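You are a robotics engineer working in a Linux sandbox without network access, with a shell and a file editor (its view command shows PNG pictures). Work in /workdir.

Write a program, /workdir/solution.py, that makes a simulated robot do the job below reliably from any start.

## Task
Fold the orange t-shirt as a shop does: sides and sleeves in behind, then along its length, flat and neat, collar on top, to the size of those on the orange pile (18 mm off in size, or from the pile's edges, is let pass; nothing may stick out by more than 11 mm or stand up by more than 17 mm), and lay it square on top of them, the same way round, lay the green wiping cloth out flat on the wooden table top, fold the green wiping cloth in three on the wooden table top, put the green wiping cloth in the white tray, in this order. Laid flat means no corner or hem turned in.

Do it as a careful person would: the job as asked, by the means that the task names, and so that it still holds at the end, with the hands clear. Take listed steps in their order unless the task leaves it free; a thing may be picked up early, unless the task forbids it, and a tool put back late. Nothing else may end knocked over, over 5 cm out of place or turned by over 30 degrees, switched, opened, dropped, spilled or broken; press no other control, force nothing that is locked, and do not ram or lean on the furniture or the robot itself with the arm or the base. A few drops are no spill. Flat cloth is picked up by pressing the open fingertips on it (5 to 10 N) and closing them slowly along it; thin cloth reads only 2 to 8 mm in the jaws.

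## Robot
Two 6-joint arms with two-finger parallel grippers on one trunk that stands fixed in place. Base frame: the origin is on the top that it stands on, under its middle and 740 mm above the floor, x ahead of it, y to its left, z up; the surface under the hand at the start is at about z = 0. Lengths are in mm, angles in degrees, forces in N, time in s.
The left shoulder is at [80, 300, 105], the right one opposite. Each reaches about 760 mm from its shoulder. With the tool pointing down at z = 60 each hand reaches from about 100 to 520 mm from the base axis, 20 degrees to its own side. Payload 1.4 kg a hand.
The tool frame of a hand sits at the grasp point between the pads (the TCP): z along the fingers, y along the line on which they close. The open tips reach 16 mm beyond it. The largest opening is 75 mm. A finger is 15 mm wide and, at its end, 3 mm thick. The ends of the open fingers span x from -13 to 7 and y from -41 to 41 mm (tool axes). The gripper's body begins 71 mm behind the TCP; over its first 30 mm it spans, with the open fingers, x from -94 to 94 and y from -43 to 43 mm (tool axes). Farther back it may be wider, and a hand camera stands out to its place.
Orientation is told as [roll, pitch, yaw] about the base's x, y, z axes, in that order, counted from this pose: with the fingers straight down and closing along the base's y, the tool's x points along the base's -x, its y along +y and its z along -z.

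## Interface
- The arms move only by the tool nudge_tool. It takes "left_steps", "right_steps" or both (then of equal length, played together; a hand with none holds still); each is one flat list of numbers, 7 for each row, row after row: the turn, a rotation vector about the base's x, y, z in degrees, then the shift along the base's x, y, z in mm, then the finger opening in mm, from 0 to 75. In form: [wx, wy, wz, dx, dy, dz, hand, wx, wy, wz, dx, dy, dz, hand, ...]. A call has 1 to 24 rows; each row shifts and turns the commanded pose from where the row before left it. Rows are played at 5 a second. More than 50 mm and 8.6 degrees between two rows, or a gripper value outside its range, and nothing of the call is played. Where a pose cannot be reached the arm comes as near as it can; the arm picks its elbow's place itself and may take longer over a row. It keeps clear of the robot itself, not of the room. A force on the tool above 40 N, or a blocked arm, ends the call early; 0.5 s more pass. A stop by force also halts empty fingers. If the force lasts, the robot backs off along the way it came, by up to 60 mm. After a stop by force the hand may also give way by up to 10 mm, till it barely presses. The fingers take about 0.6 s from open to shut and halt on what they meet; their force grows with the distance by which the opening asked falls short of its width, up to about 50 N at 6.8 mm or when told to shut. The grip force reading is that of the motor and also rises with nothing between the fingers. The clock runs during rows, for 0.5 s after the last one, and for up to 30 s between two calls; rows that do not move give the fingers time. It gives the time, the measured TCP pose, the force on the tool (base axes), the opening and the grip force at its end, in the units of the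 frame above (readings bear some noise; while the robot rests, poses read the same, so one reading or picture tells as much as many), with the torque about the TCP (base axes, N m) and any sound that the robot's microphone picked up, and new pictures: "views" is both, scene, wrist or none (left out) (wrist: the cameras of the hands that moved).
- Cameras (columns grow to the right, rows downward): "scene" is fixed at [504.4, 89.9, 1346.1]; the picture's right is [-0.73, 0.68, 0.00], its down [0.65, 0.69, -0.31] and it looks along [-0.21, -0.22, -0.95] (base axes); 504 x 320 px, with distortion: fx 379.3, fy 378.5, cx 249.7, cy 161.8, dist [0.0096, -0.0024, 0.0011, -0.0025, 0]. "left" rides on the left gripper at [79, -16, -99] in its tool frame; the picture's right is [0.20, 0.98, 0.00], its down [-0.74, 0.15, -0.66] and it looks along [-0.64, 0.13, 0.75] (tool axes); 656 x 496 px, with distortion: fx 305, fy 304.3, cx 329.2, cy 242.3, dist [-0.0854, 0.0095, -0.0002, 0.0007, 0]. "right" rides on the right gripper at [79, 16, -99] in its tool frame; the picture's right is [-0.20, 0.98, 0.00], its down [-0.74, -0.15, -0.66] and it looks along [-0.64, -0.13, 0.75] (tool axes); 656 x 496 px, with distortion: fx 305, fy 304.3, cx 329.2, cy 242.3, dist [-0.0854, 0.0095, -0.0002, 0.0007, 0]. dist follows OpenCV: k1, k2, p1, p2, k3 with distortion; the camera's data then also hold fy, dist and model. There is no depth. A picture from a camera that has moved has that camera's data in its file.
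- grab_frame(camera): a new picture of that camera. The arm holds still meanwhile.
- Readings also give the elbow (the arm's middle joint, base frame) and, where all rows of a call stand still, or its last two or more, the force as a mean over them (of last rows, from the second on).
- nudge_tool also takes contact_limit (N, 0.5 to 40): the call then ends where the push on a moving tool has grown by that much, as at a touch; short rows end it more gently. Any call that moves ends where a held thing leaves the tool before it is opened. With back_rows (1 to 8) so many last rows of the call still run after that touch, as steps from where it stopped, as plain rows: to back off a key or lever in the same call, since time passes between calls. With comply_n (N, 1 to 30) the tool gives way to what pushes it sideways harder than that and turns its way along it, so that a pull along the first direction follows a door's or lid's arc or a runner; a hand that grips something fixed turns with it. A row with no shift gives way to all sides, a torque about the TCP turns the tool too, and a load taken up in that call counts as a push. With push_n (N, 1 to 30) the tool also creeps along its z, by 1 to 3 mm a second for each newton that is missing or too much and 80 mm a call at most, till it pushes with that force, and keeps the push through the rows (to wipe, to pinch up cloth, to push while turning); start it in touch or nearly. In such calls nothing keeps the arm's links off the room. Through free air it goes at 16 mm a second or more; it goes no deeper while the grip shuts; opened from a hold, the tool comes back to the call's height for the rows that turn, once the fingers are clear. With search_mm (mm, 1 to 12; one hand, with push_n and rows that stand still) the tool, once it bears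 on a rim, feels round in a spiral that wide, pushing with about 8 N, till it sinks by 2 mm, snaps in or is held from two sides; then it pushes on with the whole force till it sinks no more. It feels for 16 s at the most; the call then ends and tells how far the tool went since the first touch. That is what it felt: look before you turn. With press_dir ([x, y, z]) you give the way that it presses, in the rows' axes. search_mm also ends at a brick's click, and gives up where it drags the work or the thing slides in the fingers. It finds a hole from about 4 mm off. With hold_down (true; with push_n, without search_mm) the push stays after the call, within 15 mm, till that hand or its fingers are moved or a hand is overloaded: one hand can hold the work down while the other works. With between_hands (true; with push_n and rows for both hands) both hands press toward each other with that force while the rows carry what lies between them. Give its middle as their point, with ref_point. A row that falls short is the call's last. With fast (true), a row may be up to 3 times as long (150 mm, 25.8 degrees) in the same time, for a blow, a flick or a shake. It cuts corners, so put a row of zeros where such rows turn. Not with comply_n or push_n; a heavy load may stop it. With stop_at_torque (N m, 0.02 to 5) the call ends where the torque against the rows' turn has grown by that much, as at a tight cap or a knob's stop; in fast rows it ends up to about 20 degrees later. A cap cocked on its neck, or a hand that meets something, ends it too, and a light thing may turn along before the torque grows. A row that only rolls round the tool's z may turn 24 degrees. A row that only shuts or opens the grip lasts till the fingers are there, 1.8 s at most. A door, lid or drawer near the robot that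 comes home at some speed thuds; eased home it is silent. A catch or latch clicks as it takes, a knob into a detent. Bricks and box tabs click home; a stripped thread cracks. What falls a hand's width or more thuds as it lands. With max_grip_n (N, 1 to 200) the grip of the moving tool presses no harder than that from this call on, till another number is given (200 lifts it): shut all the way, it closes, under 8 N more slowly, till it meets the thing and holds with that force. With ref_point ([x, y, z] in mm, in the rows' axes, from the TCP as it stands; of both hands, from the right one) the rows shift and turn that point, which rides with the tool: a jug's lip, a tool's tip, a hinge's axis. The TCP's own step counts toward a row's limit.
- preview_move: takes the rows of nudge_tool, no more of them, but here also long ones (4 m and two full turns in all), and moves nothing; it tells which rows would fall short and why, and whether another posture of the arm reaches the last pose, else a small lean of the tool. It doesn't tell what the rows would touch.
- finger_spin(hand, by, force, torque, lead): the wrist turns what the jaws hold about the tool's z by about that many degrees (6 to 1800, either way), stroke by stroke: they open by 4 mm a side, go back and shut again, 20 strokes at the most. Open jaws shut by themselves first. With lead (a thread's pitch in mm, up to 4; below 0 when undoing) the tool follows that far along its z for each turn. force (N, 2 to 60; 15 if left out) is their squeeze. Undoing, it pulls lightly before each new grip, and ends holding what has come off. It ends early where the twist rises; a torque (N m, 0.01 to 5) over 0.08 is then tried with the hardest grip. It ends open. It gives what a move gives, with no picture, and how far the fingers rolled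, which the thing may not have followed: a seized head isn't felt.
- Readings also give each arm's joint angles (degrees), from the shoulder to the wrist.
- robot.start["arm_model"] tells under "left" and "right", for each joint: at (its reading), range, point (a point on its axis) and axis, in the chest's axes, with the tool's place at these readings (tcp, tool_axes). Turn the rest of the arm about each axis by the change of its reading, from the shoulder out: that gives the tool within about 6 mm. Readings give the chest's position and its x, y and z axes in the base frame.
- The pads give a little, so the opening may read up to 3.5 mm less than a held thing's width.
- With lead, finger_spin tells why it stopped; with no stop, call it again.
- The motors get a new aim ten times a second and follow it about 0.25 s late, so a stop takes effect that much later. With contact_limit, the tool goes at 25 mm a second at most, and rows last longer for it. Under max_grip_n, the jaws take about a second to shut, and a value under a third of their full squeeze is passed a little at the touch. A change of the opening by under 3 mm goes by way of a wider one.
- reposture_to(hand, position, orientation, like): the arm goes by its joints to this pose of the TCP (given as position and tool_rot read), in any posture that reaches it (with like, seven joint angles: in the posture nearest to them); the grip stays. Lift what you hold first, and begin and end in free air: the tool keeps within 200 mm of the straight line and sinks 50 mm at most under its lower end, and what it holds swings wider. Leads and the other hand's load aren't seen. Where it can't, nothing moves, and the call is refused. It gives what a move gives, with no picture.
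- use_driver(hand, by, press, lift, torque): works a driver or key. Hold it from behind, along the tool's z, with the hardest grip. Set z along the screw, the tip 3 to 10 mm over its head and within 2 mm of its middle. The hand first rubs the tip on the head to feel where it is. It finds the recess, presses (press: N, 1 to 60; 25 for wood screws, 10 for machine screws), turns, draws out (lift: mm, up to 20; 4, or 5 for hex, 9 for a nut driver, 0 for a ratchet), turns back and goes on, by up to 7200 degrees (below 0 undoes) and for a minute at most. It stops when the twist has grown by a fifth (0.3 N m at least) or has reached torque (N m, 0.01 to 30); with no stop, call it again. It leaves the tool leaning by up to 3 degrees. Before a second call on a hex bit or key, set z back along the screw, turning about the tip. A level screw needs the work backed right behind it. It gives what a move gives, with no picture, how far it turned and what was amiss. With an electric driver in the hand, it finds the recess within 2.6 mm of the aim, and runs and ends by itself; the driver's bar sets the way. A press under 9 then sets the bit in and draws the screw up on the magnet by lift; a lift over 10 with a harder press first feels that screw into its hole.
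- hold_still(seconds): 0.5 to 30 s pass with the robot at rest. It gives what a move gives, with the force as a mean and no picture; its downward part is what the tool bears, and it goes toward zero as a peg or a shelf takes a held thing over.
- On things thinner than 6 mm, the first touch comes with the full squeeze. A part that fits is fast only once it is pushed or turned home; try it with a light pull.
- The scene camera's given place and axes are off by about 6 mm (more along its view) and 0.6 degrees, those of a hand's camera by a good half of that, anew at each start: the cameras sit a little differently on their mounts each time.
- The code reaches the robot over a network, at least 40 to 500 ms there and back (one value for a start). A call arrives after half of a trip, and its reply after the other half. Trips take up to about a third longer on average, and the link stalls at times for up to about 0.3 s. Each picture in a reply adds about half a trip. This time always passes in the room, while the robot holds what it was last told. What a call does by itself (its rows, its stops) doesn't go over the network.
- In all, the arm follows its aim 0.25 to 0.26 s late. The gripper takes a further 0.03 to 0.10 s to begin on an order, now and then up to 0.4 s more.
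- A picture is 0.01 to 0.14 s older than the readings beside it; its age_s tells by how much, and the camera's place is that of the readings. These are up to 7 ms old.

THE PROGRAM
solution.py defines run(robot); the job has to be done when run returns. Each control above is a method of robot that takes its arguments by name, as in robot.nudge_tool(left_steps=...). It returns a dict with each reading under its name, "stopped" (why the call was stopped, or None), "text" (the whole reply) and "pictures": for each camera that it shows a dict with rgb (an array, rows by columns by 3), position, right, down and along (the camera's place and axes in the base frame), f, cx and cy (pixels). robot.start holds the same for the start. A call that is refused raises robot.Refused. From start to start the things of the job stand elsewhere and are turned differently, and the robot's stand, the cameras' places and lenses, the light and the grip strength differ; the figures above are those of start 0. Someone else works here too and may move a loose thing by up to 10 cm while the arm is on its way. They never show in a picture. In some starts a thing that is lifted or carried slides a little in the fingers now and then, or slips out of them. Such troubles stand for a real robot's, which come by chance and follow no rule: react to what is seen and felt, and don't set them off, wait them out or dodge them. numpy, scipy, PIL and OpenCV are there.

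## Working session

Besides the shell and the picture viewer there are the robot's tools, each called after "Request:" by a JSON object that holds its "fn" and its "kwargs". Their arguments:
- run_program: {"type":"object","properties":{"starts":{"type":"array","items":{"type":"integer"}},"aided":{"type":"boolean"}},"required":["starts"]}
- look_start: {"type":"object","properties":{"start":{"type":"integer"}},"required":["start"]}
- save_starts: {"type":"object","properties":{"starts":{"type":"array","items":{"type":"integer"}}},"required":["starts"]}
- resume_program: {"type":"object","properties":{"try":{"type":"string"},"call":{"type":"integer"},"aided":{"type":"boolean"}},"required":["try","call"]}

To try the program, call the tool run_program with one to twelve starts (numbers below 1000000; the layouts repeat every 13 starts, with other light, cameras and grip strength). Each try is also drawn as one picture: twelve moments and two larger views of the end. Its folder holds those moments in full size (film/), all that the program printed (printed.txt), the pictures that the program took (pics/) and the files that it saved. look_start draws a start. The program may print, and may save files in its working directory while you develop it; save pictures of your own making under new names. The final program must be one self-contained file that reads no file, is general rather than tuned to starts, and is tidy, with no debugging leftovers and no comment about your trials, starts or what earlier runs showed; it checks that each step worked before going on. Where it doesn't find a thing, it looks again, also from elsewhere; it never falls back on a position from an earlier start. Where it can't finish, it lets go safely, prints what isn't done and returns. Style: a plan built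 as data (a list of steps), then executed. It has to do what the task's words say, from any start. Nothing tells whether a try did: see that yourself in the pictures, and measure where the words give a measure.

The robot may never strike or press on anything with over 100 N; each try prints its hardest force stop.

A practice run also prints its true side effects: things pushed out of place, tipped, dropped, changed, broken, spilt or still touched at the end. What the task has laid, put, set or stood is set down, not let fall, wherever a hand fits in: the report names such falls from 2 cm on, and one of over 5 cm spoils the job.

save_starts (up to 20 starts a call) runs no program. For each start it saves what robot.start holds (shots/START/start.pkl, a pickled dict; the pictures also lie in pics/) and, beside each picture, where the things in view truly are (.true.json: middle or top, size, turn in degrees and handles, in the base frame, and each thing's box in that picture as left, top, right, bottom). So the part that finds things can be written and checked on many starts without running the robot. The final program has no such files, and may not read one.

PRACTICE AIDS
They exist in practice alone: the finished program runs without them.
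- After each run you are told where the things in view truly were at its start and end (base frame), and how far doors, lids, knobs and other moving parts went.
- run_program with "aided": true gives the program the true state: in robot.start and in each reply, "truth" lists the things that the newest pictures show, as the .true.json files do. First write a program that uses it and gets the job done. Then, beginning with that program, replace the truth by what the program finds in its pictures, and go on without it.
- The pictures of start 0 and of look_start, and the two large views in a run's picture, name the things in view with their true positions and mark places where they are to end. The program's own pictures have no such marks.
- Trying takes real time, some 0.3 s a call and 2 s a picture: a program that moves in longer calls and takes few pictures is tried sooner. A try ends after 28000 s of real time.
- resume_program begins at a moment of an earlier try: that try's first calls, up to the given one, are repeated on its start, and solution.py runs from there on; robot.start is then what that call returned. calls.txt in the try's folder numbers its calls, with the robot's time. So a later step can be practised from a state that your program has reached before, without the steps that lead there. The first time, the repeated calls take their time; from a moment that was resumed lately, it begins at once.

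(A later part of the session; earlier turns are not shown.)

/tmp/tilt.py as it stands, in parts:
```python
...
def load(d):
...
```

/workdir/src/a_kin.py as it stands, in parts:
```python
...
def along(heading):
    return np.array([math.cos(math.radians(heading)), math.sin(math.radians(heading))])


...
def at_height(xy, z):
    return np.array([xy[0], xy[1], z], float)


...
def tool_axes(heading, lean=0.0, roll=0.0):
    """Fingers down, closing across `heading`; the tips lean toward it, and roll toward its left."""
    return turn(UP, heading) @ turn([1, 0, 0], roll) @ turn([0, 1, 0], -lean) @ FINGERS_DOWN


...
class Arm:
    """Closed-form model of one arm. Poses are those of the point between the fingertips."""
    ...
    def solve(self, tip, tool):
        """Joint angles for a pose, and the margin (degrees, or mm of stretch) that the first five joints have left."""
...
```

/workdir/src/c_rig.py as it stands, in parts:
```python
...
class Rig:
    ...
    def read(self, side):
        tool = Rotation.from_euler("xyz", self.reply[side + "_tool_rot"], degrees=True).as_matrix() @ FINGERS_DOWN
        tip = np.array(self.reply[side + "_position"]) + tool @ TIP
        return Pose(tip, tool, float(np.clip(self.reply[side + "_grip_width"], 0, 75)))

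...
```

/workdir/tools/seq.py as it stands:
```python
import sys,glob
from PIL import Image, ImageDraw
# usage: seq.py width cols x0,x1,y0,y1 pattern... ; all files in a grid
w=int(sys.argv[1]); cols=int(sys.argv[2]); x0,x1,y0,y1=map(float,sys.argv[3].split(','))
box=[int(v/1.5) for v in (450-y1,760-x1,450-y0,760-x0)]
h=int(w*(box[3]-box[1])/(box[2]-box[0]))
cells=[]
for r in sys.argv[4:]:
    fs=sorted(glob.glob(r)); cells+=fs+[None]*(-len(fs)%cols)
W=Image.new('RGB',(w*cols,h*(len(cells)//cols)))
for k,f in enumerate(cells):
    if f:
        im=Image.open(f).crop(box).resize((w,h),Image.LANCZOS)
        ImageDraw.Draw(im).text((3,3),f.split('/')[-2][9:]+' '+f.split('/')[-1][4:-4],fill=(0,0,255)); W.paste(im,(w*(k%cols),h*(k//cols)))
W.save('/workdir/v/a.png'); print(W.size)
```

View /workdir/start0/pics/000_scene.png

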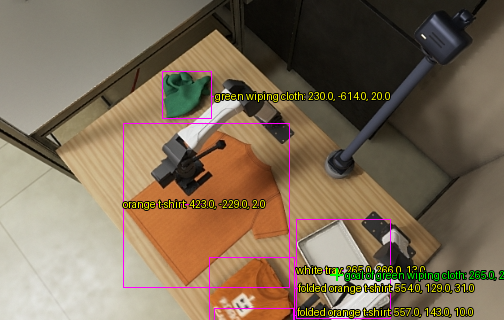

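```bash
cd /workdir; python3 tools/seq.py 200 9 20,740,-750,400 'runs/018_start1/top_*' 'runs/018_start3/top_*' 'runs/018_start5/top_*'; cat runs/018_start5/log.txt | cut -c1-260
```

```text
(1800, 750)
STEP fold_side {'sign': 1, 'drop': 15} call 0
TRUTH 2 1.9 {'centre': [441.0, -249.0, 2.0], 'top_z': 7.0, 'own_corners': [[701.0, -67.0, 2.0], [701.0, -431.0, 3.0], [314.0, -524.0, 3.0], [314.0, 26.0, 3.0]], 'lies_open': 1.0, 'neck': [217.0, -249.0, 2.0]}
  3 above    t=5.1 |r [378.5  -0.2  49.8] err[-5.1  2.6  0.8] rot[ 0.3  0.2 -0.1] F[-2.5 -1.7 -0.1] w39.8 
reg right [378.5  -0.2  49.8] pred [0. 0.] [18.7 -3.8 -3.6 -0.   0.  -0.7] 1.0
edge right [388.   4.] [388.6   4.9] head -32 tool [0.0, 0.0, -1.0] normal 58
  6 press    t=7.6 |r [366.7   2.4   4.8] err[ 0.   6.1 11.8] rot[ 1.8 -0.4 -0.2] F[2.5 2.3 6.7] w39.9 
  8 shut     t=10.2 |r [363.7  -6.4   2.9] err[ 4.9 11.9 14.6] rot[ 2.8 -1.1 -0.2] F[2.2 2.5 7.8] w2.7 
 10 held     t=11.5 |r [355.8 -11.1   6.7] err[ 1.   3.8 -6.1] rot[0.5 0.3 0.1] F[ 2.7  1.5 -1.1] w2.5 
 11 carry    t=15.6 |r [ 359.5 -242.5   30.7] err[1.8 5.4 3.9] rot[ 0.4 -0.6 -0.3] F[-1.5 -0.2  0. ] w2.5 
fold edge (np.float64(11.64485311265234), np.float64(0.019659501697384014))
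 13 carry    t=16.9 |r [ 358.1 -268.    27.7] err[4.5 3.4 0.9] rot[ 0.4 -0.8 -0.3] F[-0.4  0.6 -0.2] w2.5 
fold edge (np.float64(-1.095213652429757), np.float64(0.020593593006342403))
 15 carry    t=18.0 |r [ 351.8 -272.1   20.6] err[2.4 3.4 0.8] rot[ 0.4 -0.  -0.3] F[1.4 0.9 0.2] w2.5 
 16 carry    t=18.9 |r [ 351.7 -272.1   20.6] err[2.3 3.4 0.8] rot[ 0.4 -0.  -0.4] F[ 0.7  1.  -0.3] w2.5 
 17 free     t=21.2 |r [ 382.3 -324.1   71.3] err[ 0.7  3.2 -3.5] rot[0.  0.2 0.3] F[ 1.5  0.1 -0.9] w19.8 
TOP 28.0
STEP fold_side {'sign': -1, 'drop': 22} call 19
TRUTH 21 25.0 {'centre': [441.0, -280.0, 5.0], 'top_z': 28.0, 'own_corners': [[696.0, -165.0, 7.0], [700.0, -431.0, 3.0], [312.0, -521.0, 2.0], [305.0, -294.0, 13.0]], 'lies_open': 0.79, 'neck': [220.0, -245.0, 2.0]}
 22 above    t=28.5 |r [ 362.2 -478.8   50.3] err[-3.7  1.9  2.5] rot[-0.2  0.3 -0.7] F[0.5 0.6 0.6] w40.4 
reg right [ 362.2 -478.8   50.3] pred [11.8 -2.4] [11.2 13.7 -4.  -0.   0.3 -0.8] 0.99
edge right [ 382. -490.] [ 383.5 -492.5] head 31 tool [0.0, 0.0, -1.0] normal -59
 25 press    t=31.0 |r [ 367.9 -498.1    2.5] err[ 3.6 -1.5  7.2] rot[-1.1 -0.5 -0.3] F[1.2 0.7 5.4] w40.3 
 27 shut     t=33.5 |r [ 364.1 -490.3    1.4] err[ 7.3 -8.5 10.2] rot[-1.7 -1.1  0.1] F[ 2.1 -2.   6.7] w3.7 
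 29 held     t=34.8 |r [ 354.  -482.1    6.7] err[-3.8  0.2 -5.3] rot[ 0.1  1.2 -0. ] F[-1.8  1.2 -0.7] w3.7 
 30 carry    t=38.7 |r [ 353.8 -245.3   34.1] err[-2.1 -3.4  1.1] rot[-0.2 -0.5  0.3] F[-2.9 -1.8 -0.1] w3.1 
fold edge (np.float64(6.826348826082877), np.float64(0.010278888478905185))
 32 carry    t=39.8 |r [ 353.8 -232.7   33.1] err[-0.1 -4.2  0.1] rot[-0.5  0.1  0.4] F[0.4 0.  0. ] w3.1 
fold edge None
 34 carry    t=40.9 |r [ 352.8 -232.4   27. ] err[-1.1 -4.   1. ] rot[-0.3 -0.1  0.5] F[-2.4 -1.1 -0.7] w3.1 
 35 free     t=43.2 |r [ 388.2 -178.7   77.9] err[ 2.  -2.  -3.1] rot[-0.5  0.4 -0.2] F[-0.4 -0.2 -0.1] w19.9 
TOP 29.0
STEP swing_strip {} call 37
TRUTH 39 47.4 {'centre': [442.0, -252.0, 7.0], 'top_z': 29.0, 'own_corners': [[696.0, -166.0, 7.0], [691.0, -348.0, 13.0], [310.0, -201.0, 25.0], [307.0, -297.0, 8.0]], 'lies_open': 0.55, 'neck': [222.0, -253.0, 2.0]}
strip [ 223.8 -247.7] 0.2 492 208 near 210 far 760 [[104, 105, 103, 105, 105, 106, 104], [106, 105, 103, 101, 103, 108, 108]]
 41 slid     t=54.4 |r [522.4 -61.4  40.5] err[ -1.3  -4.6 -16.1] rot[-1.4  1.8 -0.3] F[-2.8 -0.6 -0.6] w0.0 
TRUTH 43 56.9 {'centre': [431.0, -204.0, 7.0], 'top_z': 29.0, 'own_corners': [[636.0, -38.0, 7.0], [697.0, -210.0, 11.0], [292.0, -199.0, 25.0], [318.0, -292.0, 8.0]], 'lies_open': 0.55, 'neck': [224.0, -274.0, 2.0]}
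strip [ 226.5 -278.4] 20.2 487 211 near 245 far 643 [[109, 107, 102, 104, 107, 112, 109], [103, 104, 106, 105, 106, 109, 110]]
STEP fold_length {'thickness': 5, 'bite': 18, 'back': 24, 'release': (40, 0)} call 43
TRUTH 44 56.9 {'centre': [431.0, -204.0, 7.0], 'top_z': 29.0, 'own_corners': [[636.0, -38.0, 7.0], [697.0, -210.0, 11.0], [292.0, -199.0, 25.0], [318.0, -292.0, 8.0]], 'lies_open': 0.55, 'neck': [224.0, -274.0, 2.0]}
 45 above    t=60.6 |l [ 201.9 -179.9   54.9] err[ 1.1 -3.1  4.5] rot[-0.1 -0.  -0.4] F[-1.6  1.   0.2] w26.2 |r [ 269.6 -374.4   51.8] err[-0.5 -3.2  4.4] rot[-0.5 -0.5 -0.9] F[-0.5 -0.2  1.4] w26.2 
reg left [ 201.9 -179.9   54.9] pred [12.6  3. ] [20.9 12.8 -7.2  1.8  0.7 -2.4] 0.98
edge left [ 211.5 -168.8] [ 223.3 -172.7] head 20 tool [0.06, -0.16, -0.98] normal 110
reg right [ 269.6 -374.4   51.8] pred [13.4 10.9] [13.5 14.  -2.5 -1.1  0.6 -2.3] 0.98
edge right [ 284.8 -367.1] [ 293.2 -359.7] head 20 tool [0.0, 0.0, -1.0] normal -70
 49 press    t=63.3 |l [ 202.9 -190.3   12.3] err[  3.1 -17.4  21.1] rot[-4.1 -0.6 -0.1] F[-0.4 -1.6  7.3] w26.3 |r [ 280.1 -369.1    3.9] err[ 1.6 -2.9  3.5] rot[-0.4 -0.4 -0.4] F[0.2 0.1 0.7] w26.2 
 52 shut     t=65.9 |l [ 202.7 -186.6    9.6] err[-0.1 -7.3 26.8] rot[-3.2 -0.1 -0. ] F[-1.1  4.3  5.7] w0.0 |r [ 277.  -359.3    1.9] err[ 1.2 -3.5  5.7] rot[-0.6 -0.1 -0.1] F[ 1.4 -2.9  4.1] w4.7 
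 55 held     t=67.7 |l [ 207.7 -201.4   16.5] err[-1.   0.9  1.9] rot[-0.1 -0.  -0.1] F[-1.4  2.9  0. ] w0.0 |r [ 270.3 -357.7    6.7] err[-3.2 -0.9 -4.1] rot[-0.6  0.6 -0.1] F[ 1.8 -0.2 -0.2] w4.5 
MISS ['left']
 56 free     t=69.6 |l [ 201.7 -184.5   59.5] err[ -2.    4.7 -10.1] rot[ 1.   0.4 -0.1] F[ 0.1 -0.1 -0.8] w21.6 
 57 above    t=70.7 |l [ 204.3 -189.7   56.5] err[-1.9  2.3  5.6] rot[-0.6 -0.2 -0.1] F[-1.1  3.7 -1.5] w30.9 
reg left [ 204.3 -189.7   56.5] pred [20.1 12.5] [23.5 16.7 -5.9  1.   0.8 -3.3] 1.0
edge left [ 223.3 -172.7] None head 20 tool [0.06, -0.16, -0.98] normal 110
 60 press    t=73.2 |l [ 203.2 -193.6   11.4] err[ 3.4 -7.3 20.3] rot[-3.1 -0.3 -0. ] F[ 1.3 -0.8  6. ] w30.9 
 62 shut     t=75.5 |l [ 203.7 -197.6    9.4] err[ 0.2 -3.2 27.4] rot[-2.7 -0.1 -0.1] F[-0.4  3.4  5.5] w2.1 
 64 held     t=76.9 |l [ 208.  -207.5   14.9] err[0.2 3.4 0.2] rot[ 0.7  0.1 -0.1] F[-1.   2.7 -0.9] w2.1 
jaws {'left': array([33.8, 77.4]), 'right': array([ 34.5, -81.2])} 0.6780258894278433 79.32696693846717
 65 carry    t=81.7 |l [540.5 -74.9  95.8] err[-4.2 -3.3  5.8] rot[-0.3 -0.1 -1. ] F[ 1.2 -1.  -0.1] w2.1 |r [ 613.7 -218.    85.1] err[ 0.  -1.4 -3.7] rot[-0.1  0.7  0.3] F[ 1.  -1.4 -0.5] w4.0 
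hem {'left': 3.001890044926654, 'right': 2.0534334275791934}
 68 carry    t=84.3 |l [612.4 -45.3  36.4] err[-1.9 -0.3  7.9] rot[-0.9 -0.1 -0.6] F[-3.2  2.7 -0.6] w2.1 |r [ 680.9 -193.3   41.5] err[ 1.6 -3.8 12.7] rot[ 0.5 -1.2 -0.3] F[-4.   0.3  0.7] w3.9 
 69 carry    t=85.2 |l [620.5 -48.1  35.5] err[-4.8 -4.5  7. ] rot[-0.5  0.1 -0.7] F[-4.7  1.6  0.1] w2.1 |r [ 678.7 -189.2   29.3] err[ 1.  -3.4  0.5] rot[ 0.5 -0.  -0.1] F[ 3.3 -0.6  1.3] w3.9 
clear [77, 56]
 72 free     t=88.4 |l [626.4 -43.4  75.2] err[-4.3 -1.9 -8.2] rot[ 0.1  0.8 -0.4] F[-2.8  2.  -2.9] w40.1 |r [ 683.6 -190.3   76.8] err[ 0.4 -2.  -7. ] rot[0.1 1.2 0.2] F[ 3.4 -0.2  0.4] w40.1 
STEP turn_round {} call 74
TRUTH 76 91.7 {'centre': [569.0, -148.0, 13.0], 'top_z': 41.0, 'own_corners': [[643.0, -39.0, 8.0], [696.0, -213.0, 7.0], [583.0, -102.0, 5.0], [628.0, -165.0, 9.0]], 'lies_open': 0.29, 'neck': [685.0, -101.0, 12.0]}
packet [ 589.  -142.7] 20.0 251 222
 77 above    t=94.6 |r [ 468.2 -189.1   41.7] err[-1.4 -5.4 -7. ] rot[-0.4 -0.4  0.3] F[-0.5  0.3 -0.3] w40.1 
reg right [ 468.2 -189.1   41.7] pred [15.3  3.3] [ 7.4 22.8 -7.9  0.7  1.  -3. ] 0.7
edge right [ 473.3 -184.9] [ 472.8 -185.1] head -68 tool [0.0, 0.0, -1.0] normal 200
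 80 press    t=97.1 |r [ 474.6 -206.3    4.6] err[8.8 2.3 9.9] rot[ 0.7 -2.2 -0.1] F[0.  0.8 3.8] w40.1 
 82 shut     t=99.6 |r [ 482.  -198.7    5.4] err[ 5.4  4.7 18.5] rot[ 1.3 -2.1  0.1] F[-2.9 -0.8  5.3] w5.7 
 84 held     t=101.5 |r [ 493.6 -197.8   14.3] err[-1.9 -0.9  1. ] rot[-0.   0.5 -0. ] F[-0.9  0.8  1.3] w3.3 
 86 carry    t=110.9 |r [ 533.2 -132.8   19.1] err[-0.1 -1.9  3.8] rot[ 0.2  0.1 -1.2] F[-3.8 -1.9 -1.3] w3.3 
 88 free     t=113.4 |r [ 551.1 -123.4   64.3] err[ 1.4  0.1 -6. ] rot[ 0.1  0.9 -0.5] F[3.2 2.5 0.8] w30.3 
STEP stack {'bite': 36, 'outside': 14, 'thickness': 11, 'release': (45, 45)} call 88
TRUTH 90 117.3 {'centre': [449.0, -176.0, 12.0], 'top_z': 46.0, 'own_corners': [[355.0, -272.0, 7.0], [334.0, -92.0, 6.0], [427.0, -221.0, 5.0], [392.0, -151.0, 9.0]], 'lies_open': 0.28, 'neck': [327.0, -203.0, 6.0]}
packet [ 452.3 -172.9] 10.7 243 227
 92 survey   t=123.2 |l [448.6 205.6 120. ] err[1.7 1.2 3.3] rot[-0.2 -0.1  0.3] F[ 0.1 -1.   0.5] w69.6 |r [481.5  62.  113.2] err[-0.8 -1.7 -5.9] rot[-0.5  1.   0.1] F[-1.6 -2.3 -0.8] w70.4 
block [560.3 173.5  11. ] [{'name': 'folded orange t-shirt', 'centre': [556.0, 151.0, 31.0], 'size': [215.0, 244.0, 21.0], 'yaw': 104.0, 'tilt': 0, 'foot_top_z': [21.0, 41.0]}]
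reg left [448.6 205.6 120. ] pred [18.9  9. ] [17.1 19.5 -4.3  2.  -0.6  1.3] 0.51
reg right [481.5  62.  113.2] pred [15.6  2.6] [17.  -1.3 -8.1 -1.6  0.1 -1.5] 0.58
 96 above    t=127.5 |l [ 329.5 -133.5   54.5] err[-0.2 -3.7  0.8] rot[-0.1  0.1 -0.2] F[-0.4  0.9 -0.2] w49.7 |r [ 368.6 -282.4   51.7] err[ 4.  -3.   0.8] rot[-0.5  0.7 -0.2] F[2.3 0.4 0.3] w50.1 
reg left [ 329.5 -133.5   54.5] pred [19.6 13.9] [36.4  6.1 -4.1 -0.1  0.6 -2.3] 0.58
edge left [ 336.9 -118.3] [ 334.7 -118.7] head -79 tool [0.06, -0.3, -0.95] normal 191
reg right [ 368.6 -282.4   51.7] pred [11.8 14.8] [23.4 -0.7 -6.  -0.4  0.9  0.7] 0.84
edge right [ 364.2 -265.8] [ 361.9 -266.3] head 101 tool [-0.06, 0.3, -0.95] normal 191
100 press    t=130.3 |l [ 308.9 -121.7   11.7] err[  9.1 -10.3  20.3] rot[-2.5 -2.5 -0.1] F[ 1.1 -2.4  6.9] w49.7 |r [ 348.4 -262.8   12.5] err[15.6  2.7 13.9] rot[ 0.4 -3.3  0.1] F[ 0.1 -1.   3.2] w50.8 
103 shut     t=133.7 |l [ 309.  -119.1   -0.4] err[ -9.3 -13.6  25.2] rot[-2.5 -0.6 -1.2] F[-7.3 -0.8  7.6] w0.0 |r [ 378.1 -258.2   15.1] err[40.3  3.8 41.2] rot[ -0.  -10.9   1.3] F[-2.7  0.6  9.7] w6.5 
106 held     t=135.6 |l [ 331.1 -114.7    9.8] err[-2.6  3.5 -4.4] rot[ 0.8  1.  -0. ] F[ 0.8 -0.5 -0.6] w0.0 |r [ 382.1 -258.2   20.6] err[8.3 0.6 8.9] rot[-0.2 -2.6  0.4] F[-0.9  0.3  2.2] w6.0 
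MISS ['left']
107 free     t=137.4 |l [ 321.1 -119.    59.4] err[ 1.2  1.8 -9.8] rot[ 1.1  0.8 -0.2] F[ 0.1  0.9 -0.6] w22.4 
108 above    t=138.4 |l [ 328.7 -129.3   57.8] err[-0.8 -0.2  4.2] rot[-0.5 -0.8 -0.2] F[-0.4  3.3 -1.1] w55.4 
reg left [ 328.7 -129.3   57.8] pred [20.  13.4] [35.9  7.3 -4.2 -0.1  0.7 -3.6] 0.52
edge left [ 334.7 -118.7] [ 342.5 -117.3] head -79 tool [0.06, -0.3, -0.95] normal 191
111 press    t=140.9 |l [ 320.2 -119.9   11.9] err[10.6 -6.4 20.7] rot[-2.5 -2.4  0.2] F[ 1.5 -1.1  7. ] w55.5 
113 shut     t=144.0 |l [ 336.  -121.4    4.6] err[  5.9 -14.7  31. ] rot[-3.1 -4.   0.1] F[-2.5 -0.4  7.2] w6.9 
115 held     t=145.7 |l [ 345.4 -120.2   12.7] err[-1.5 -3.2 -1.6] rot[ 0.1 -0.2 -0. ] F[-1.  -0.7  0.7] w6.1 
jaws {'left': array([56.6, 75. ]), 'right': array([ 70.2, -75. ])} hang 185
116 carry    t=148.3 |l [456.1 -97.6 251.3] err[ 0.2 -1.2 -4.5] rot[0.  0.5 0.1] F[ 0.1  0.4 -0.5] w6.0 |r [ 481.3 -237.8  255.9] err[-1.5  0.5  0.1] rot[0.3 0.4 0.4] F[-1.8 -0.5 -2.4] w6.0 
first -12.0
120 carry    t=153.1 |l [662.7 253.1 266.6] err[-4.  -1.2  2.6] rot[-0.2  0.5  0.5] F[-3.4  0.6 -1.4] w6.0 |r [680.4 126.5 255.4] err[ -1.5   1.3 -11.9] rot[-0.8  2.2  0.2] F[-3.7 -3.8 -2.4] w4.1 
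121 carry    t=156.4 |l [480.7 218.1  61. ] err[7.3 1.2 3.1] rot[-0.  -1.   0.1] F[1.1 0.7 2.1] w6.0 |r [500.4  92.2  70. ] err[11.7  4.4  9.5] rot[ 1.3 -2.1 -0.3] F[3.8 3.5 1.8] w4.4 
122 carry    t=157.2 |l [472.9 216.5  59.9] err[6.8 0.8 2. ] rot[ 0.1 -1.   0.1] F[ 3.3 -0.2  0.9] w6.0 |r [488.7  88.5  70.3] err[11.8  5.   9.7] rot[ 1.4 -2.1  0. ] F[3.5 2.4 1.6] w4.4 
126 free     t=160.9 |l [414.  206.6 105. ] err[-2.   0.5 -8. ] rot[ 0.1  0.5 -0.2] F[-0.4  1.  -1.3] w45.0 |r [427.2  71.5 104.5] err[  0.3  -2.2 -11.1] rot[-0.9  1.   0.5] F[ 0.  -0.3 -0.8] w44.6 
TRUTH 133 167.5 {'centre': [582.0, 165.0, 54.0], 'top_z': 79.0, 'own_corners': [[487.0, 74.0, 49.0], [466.0, 232.0, 48.0], [585.0, 143.0, 47.0], [560.0, 187.0, 51.0]], 'lies_open': 0.28, 'neck': [467.0, 143.0, 49.0]}
```

View /workdir/v/a.png

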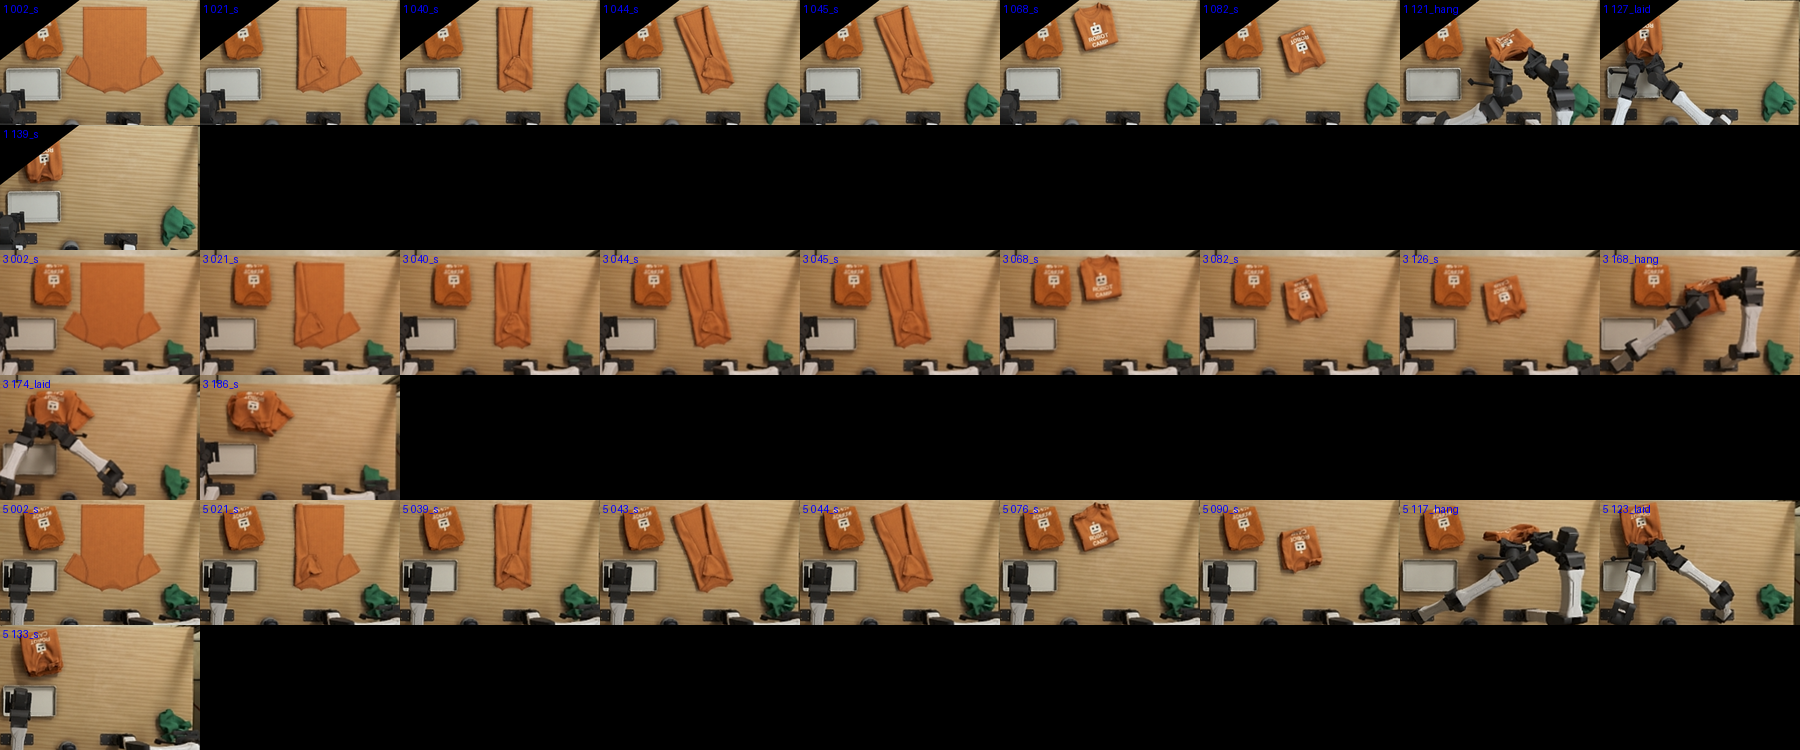

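```bash
cd /workdir; ls runs/018_start5/ | tr '\n' ' '; cat tools/mont.py; python3 tools/mont.py 4 480 runs/018_start{5,10,7}/w_*landed.png runs/018_start{5,10,7}/w_*done.png runs/018_start{5,10}/w_*hang.png; grep -h TRUTH runs/018_start{1,2,3,5,7,10}/log.txt | awk '{print $2,$8,$9}' | tr '\n' ' '
```

```text
calls.txt film film.png log.pkl log.txt pics printed.txt solution.py top_002_s.png top_021_s.png top_039_s.png top_043_s.png top_044_s.png top_076_s.png top_090_s.png top_117_hang.png top_123_laid.png top_133_s.png w_007_press.png w_009_shut.png w_019_after.png w_026_press.png w_028_shut.png w_037_after.png w_050_press.png w_051_press.png w_053_shut.png w_054_shut.png w_061_press.png w_063_shut.png w_070_land.png w_071_land.png w_073_landed.png w_074_landed.png w_081_press.png w_083_shut.png w_087_towed.png w_101_press.png w_102_press.png w_104_shut.png w_105_shut.png w_112_press.png w_114_shut.png w_118_hang.png w_119_hang.png w_124_laid.png w_125_laid.png w_127_freed.png w_128_freed.png w_130_done.png w_131_done.png import sys
from PIL import Image, ImageDraw
def mont(files,out,cols=3,w=500):
    import os
    if os.path.exists(out): os.remove(out)
    files=[f for f in files if os.path.exists(f)]
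    ims=[Image.open(f).convert('RGB') for f in files]
    h=max(int(w*i.size[1]/i.size[0]) for i in ims)
    W=Image.new('RGB',(w*cols,h*((len(ims)+cols-1)//cols)))
    for k,(f,i) in enumerate(zip(files,ims)):
        i=i.resize((w,int(w*i.size[1]/i.size[0])),Image.LANCZOS)
        ImageDraw.Draw(i).text((4,4),f.split('/')[-1][:-4],fill=(0,0,255))
        W.paste(i,(w*(k%cols),h*(k//cols)))
    W.save(out)
if __name__=='__main__':
    mont(sys.argv[3:],'/workdir/v/a.png',int(sys.argv[1]),int(sys.argv[2]))
2 'top_z': 7.0, 21 'top_z': 26.0, 40 'top_z': 26.0, 44 'top_z': 26.0, 45 'top_z': 26.0, 68 'top_z': 47.0, 82 'top_z': 45.0, 139 'top_z': 81.0, 2 'top_z': 7.0, 21 'top_z': 27.0, 40 'top_z': 27.0, 44 'top_z': 26.0, 45 'top_z': 26.0, 68 'top_z': 46.0, 82 'top_z': 39.0, 116 'top_z': 115.0, 2 'top_z': 7.0, 21 'top_z': 26.0, 40 'top_z': 27.0, 44 'top_z': 26.0, 45 'top_z': 26.0, 68 'top_z': 50.0, 82 'top_z': 45.0, 126 'top_z': 34.0, 186 'top_z': 85.0, 2 'top_z': 7.0, 21 'top_z': 28.0, 39 'top_z': 29.0, 43 'top_z': 29.0, 44 'top_z': 29.0, 76 'top_z': 41.0, 90 'top_z': 46.0, 133 'top_z': 79.0, 2 'top_z': 7.0, 21 'top_z': 29.0, 40 'top_z': 29.0, 44 'top_z': 25.0, 45 'top_z': 25.0, 68 'top_z': 44.0, 69 'top_z': 44.0, 70 'top_z': 44.0, 2 'top_z': 7.0, 21 'top_z': 29.0, 40 'top_z': 32.0, 44 'top_z': 32.0, 45 'top_z': 32.0, 68 'top_z': 43.0, 82 'top_z': 40.0, 129 'top_z': 40.0, 183 'top_z': 83.0, 
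```

View /workdir/v/a.png

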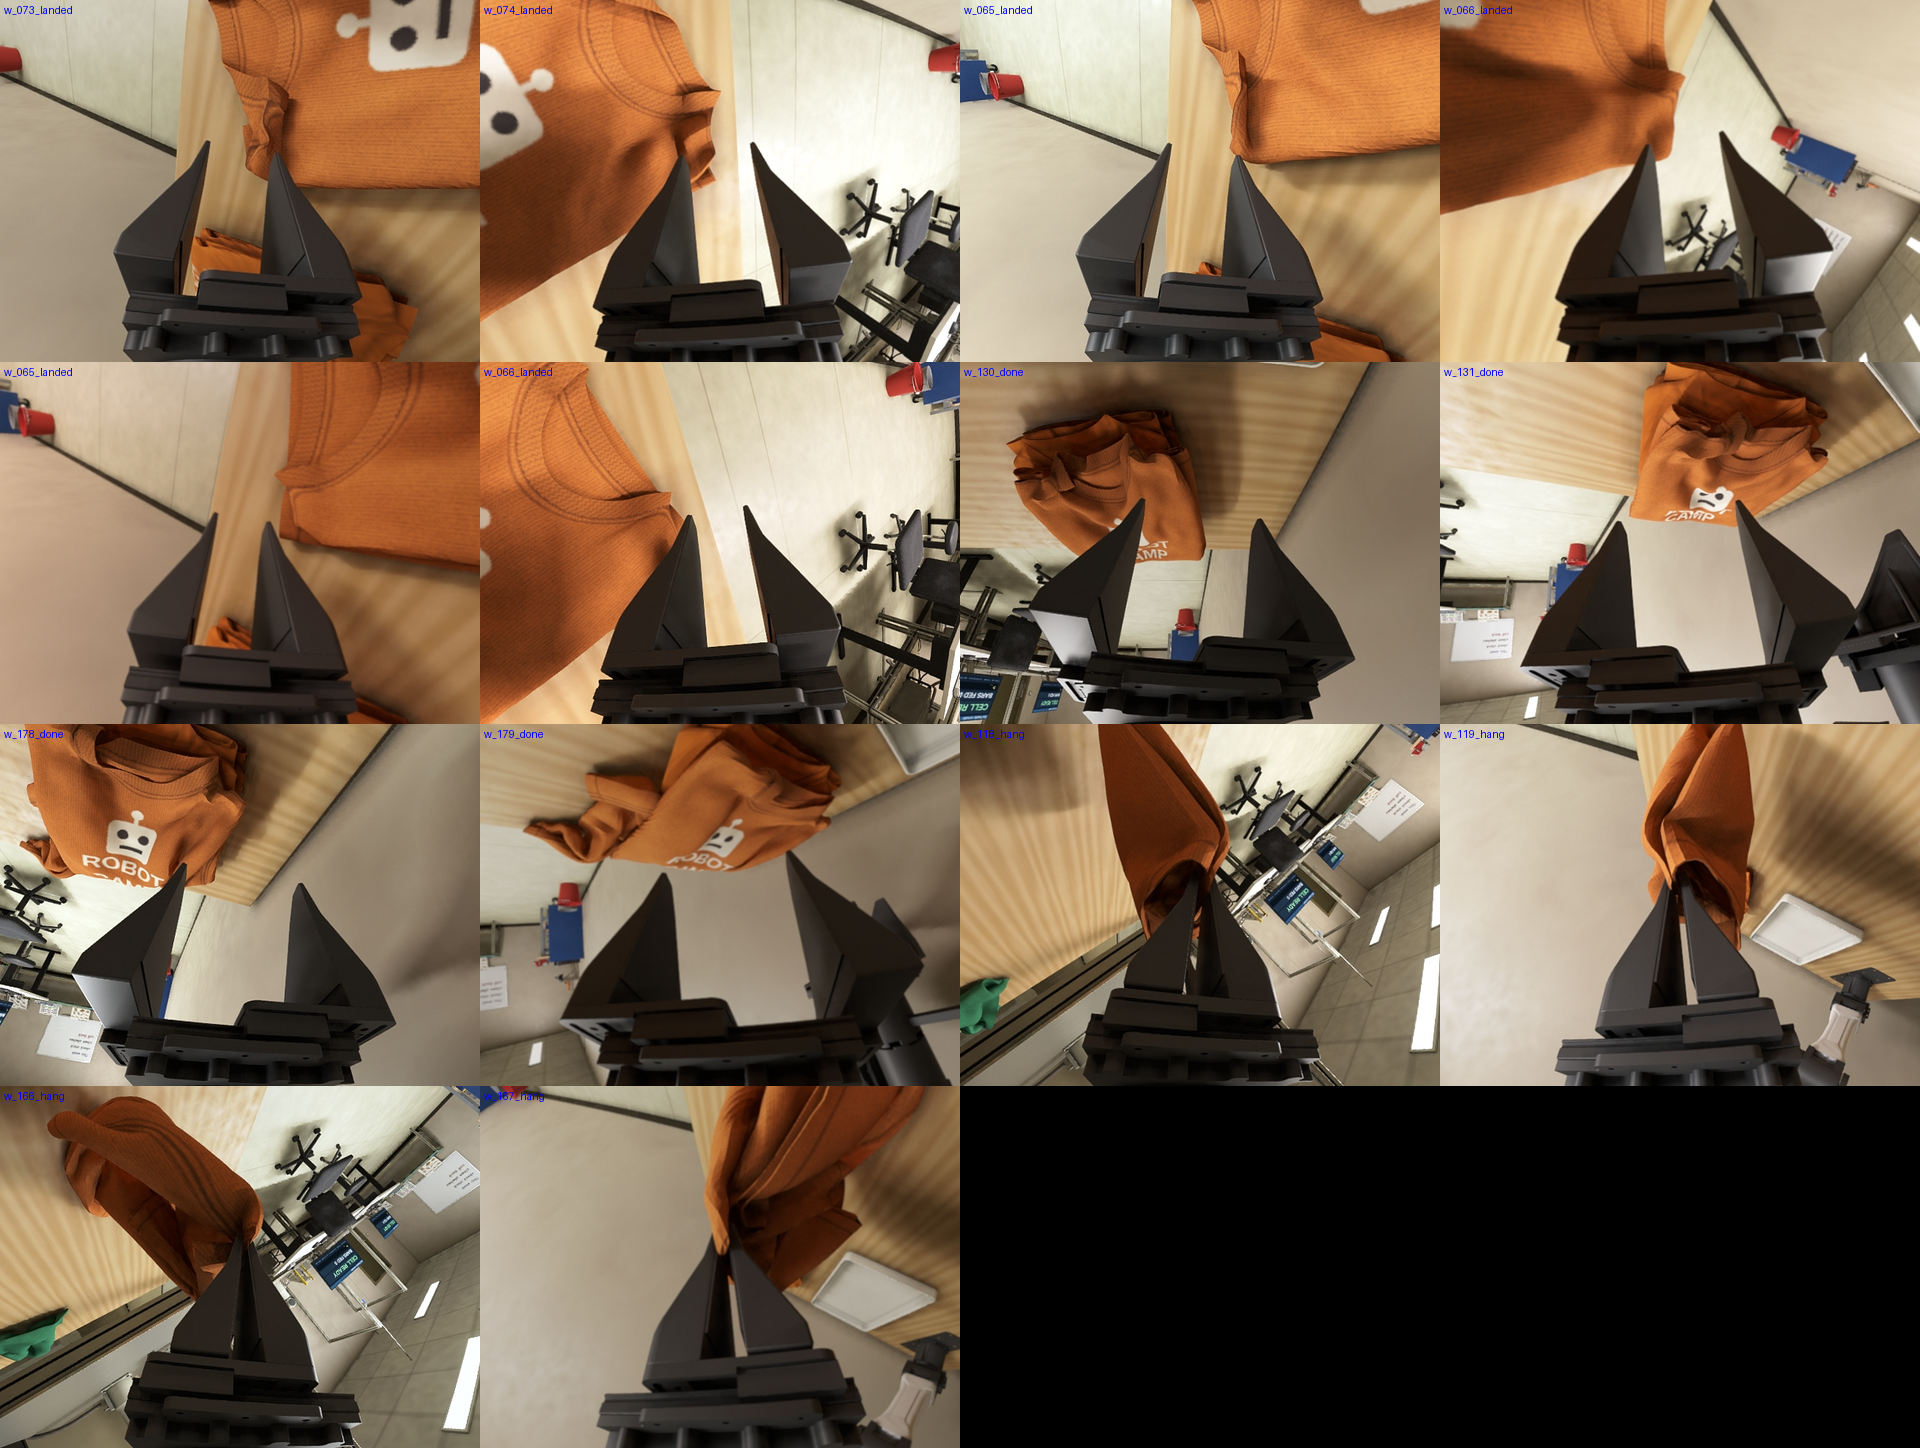

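```bash
cd /workdir; python3 tools/mont.py 4 400 runs/018_start{1,5,10,3}/w_*after.png runs/018_start{1,5,10,3}/w_*towed.png; cat > /tmp/r1.py <<'E'
import pickle,numpy as np
exec(open('/workdir/src/a_kin.py').read())
np.set_printoptions(precision=1,suppress=True)
st=pickle.load(open('/workdir/shots/0/start.pkl','rb'))
A=Arm('right',st); print(A.limits,A.upper,A.fore,A.link,A.hand,A.base)
for L in (45,50,55,60,65,70,75,80,85,90):
    best=0
    for r in range(600,800,2):
        tip=at_height(A.base[:2]+r*along(36),75)
        q,m=A.solve(tip,tool_axes(36,L))
        if m>3: best=(r,q)
    print(L,best)
E
python3 /tmp/r1.py
```

```text
[[-148.  173.]
 [ -88.  118.]
 [   2.  175.]
 [ -88.   88.]
 [   2.  178.]
 [-118.  118.]] 264.0174236674542 252.29349971808628 73.96683636971908 [ 41.    0.  182.3] [  60.2 -299.8  105.1]
45 (652, array([36. , 62.6, 27.8, 44.6, 90. ,  0. ]))
50 (674, array([36. , 63.6, 29.1, 37.3, 90. , -0. ]))
55 (696, array([36. , 65.8, 28.3, 30.9, 90. ,  0. ]))
60 (716, array([36. , 67.9, 28.2, 24. , 90. , -0. ]))
65 (734, array([36. , 69.9, 28.2, 16.9, 90. ,  0. ]))
70 (750, array([36. , 72.2, 28.1,  9.7, 90. ,  0. ]))
75 (764, array([36. , 74.8, 27.4,  2.8, 90. , -0. ]))
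80 (774, array([36. , 76.3, 29.2, -5.5, 90. ,  0. ]))
85 (784, array([ 36. ,  80.3,  26.1, -11.4,  90. ,   0. ]))
90 (788, array([ 36. ,  81.4,  28.9, -20.3,  90. ,   0. ]))
```

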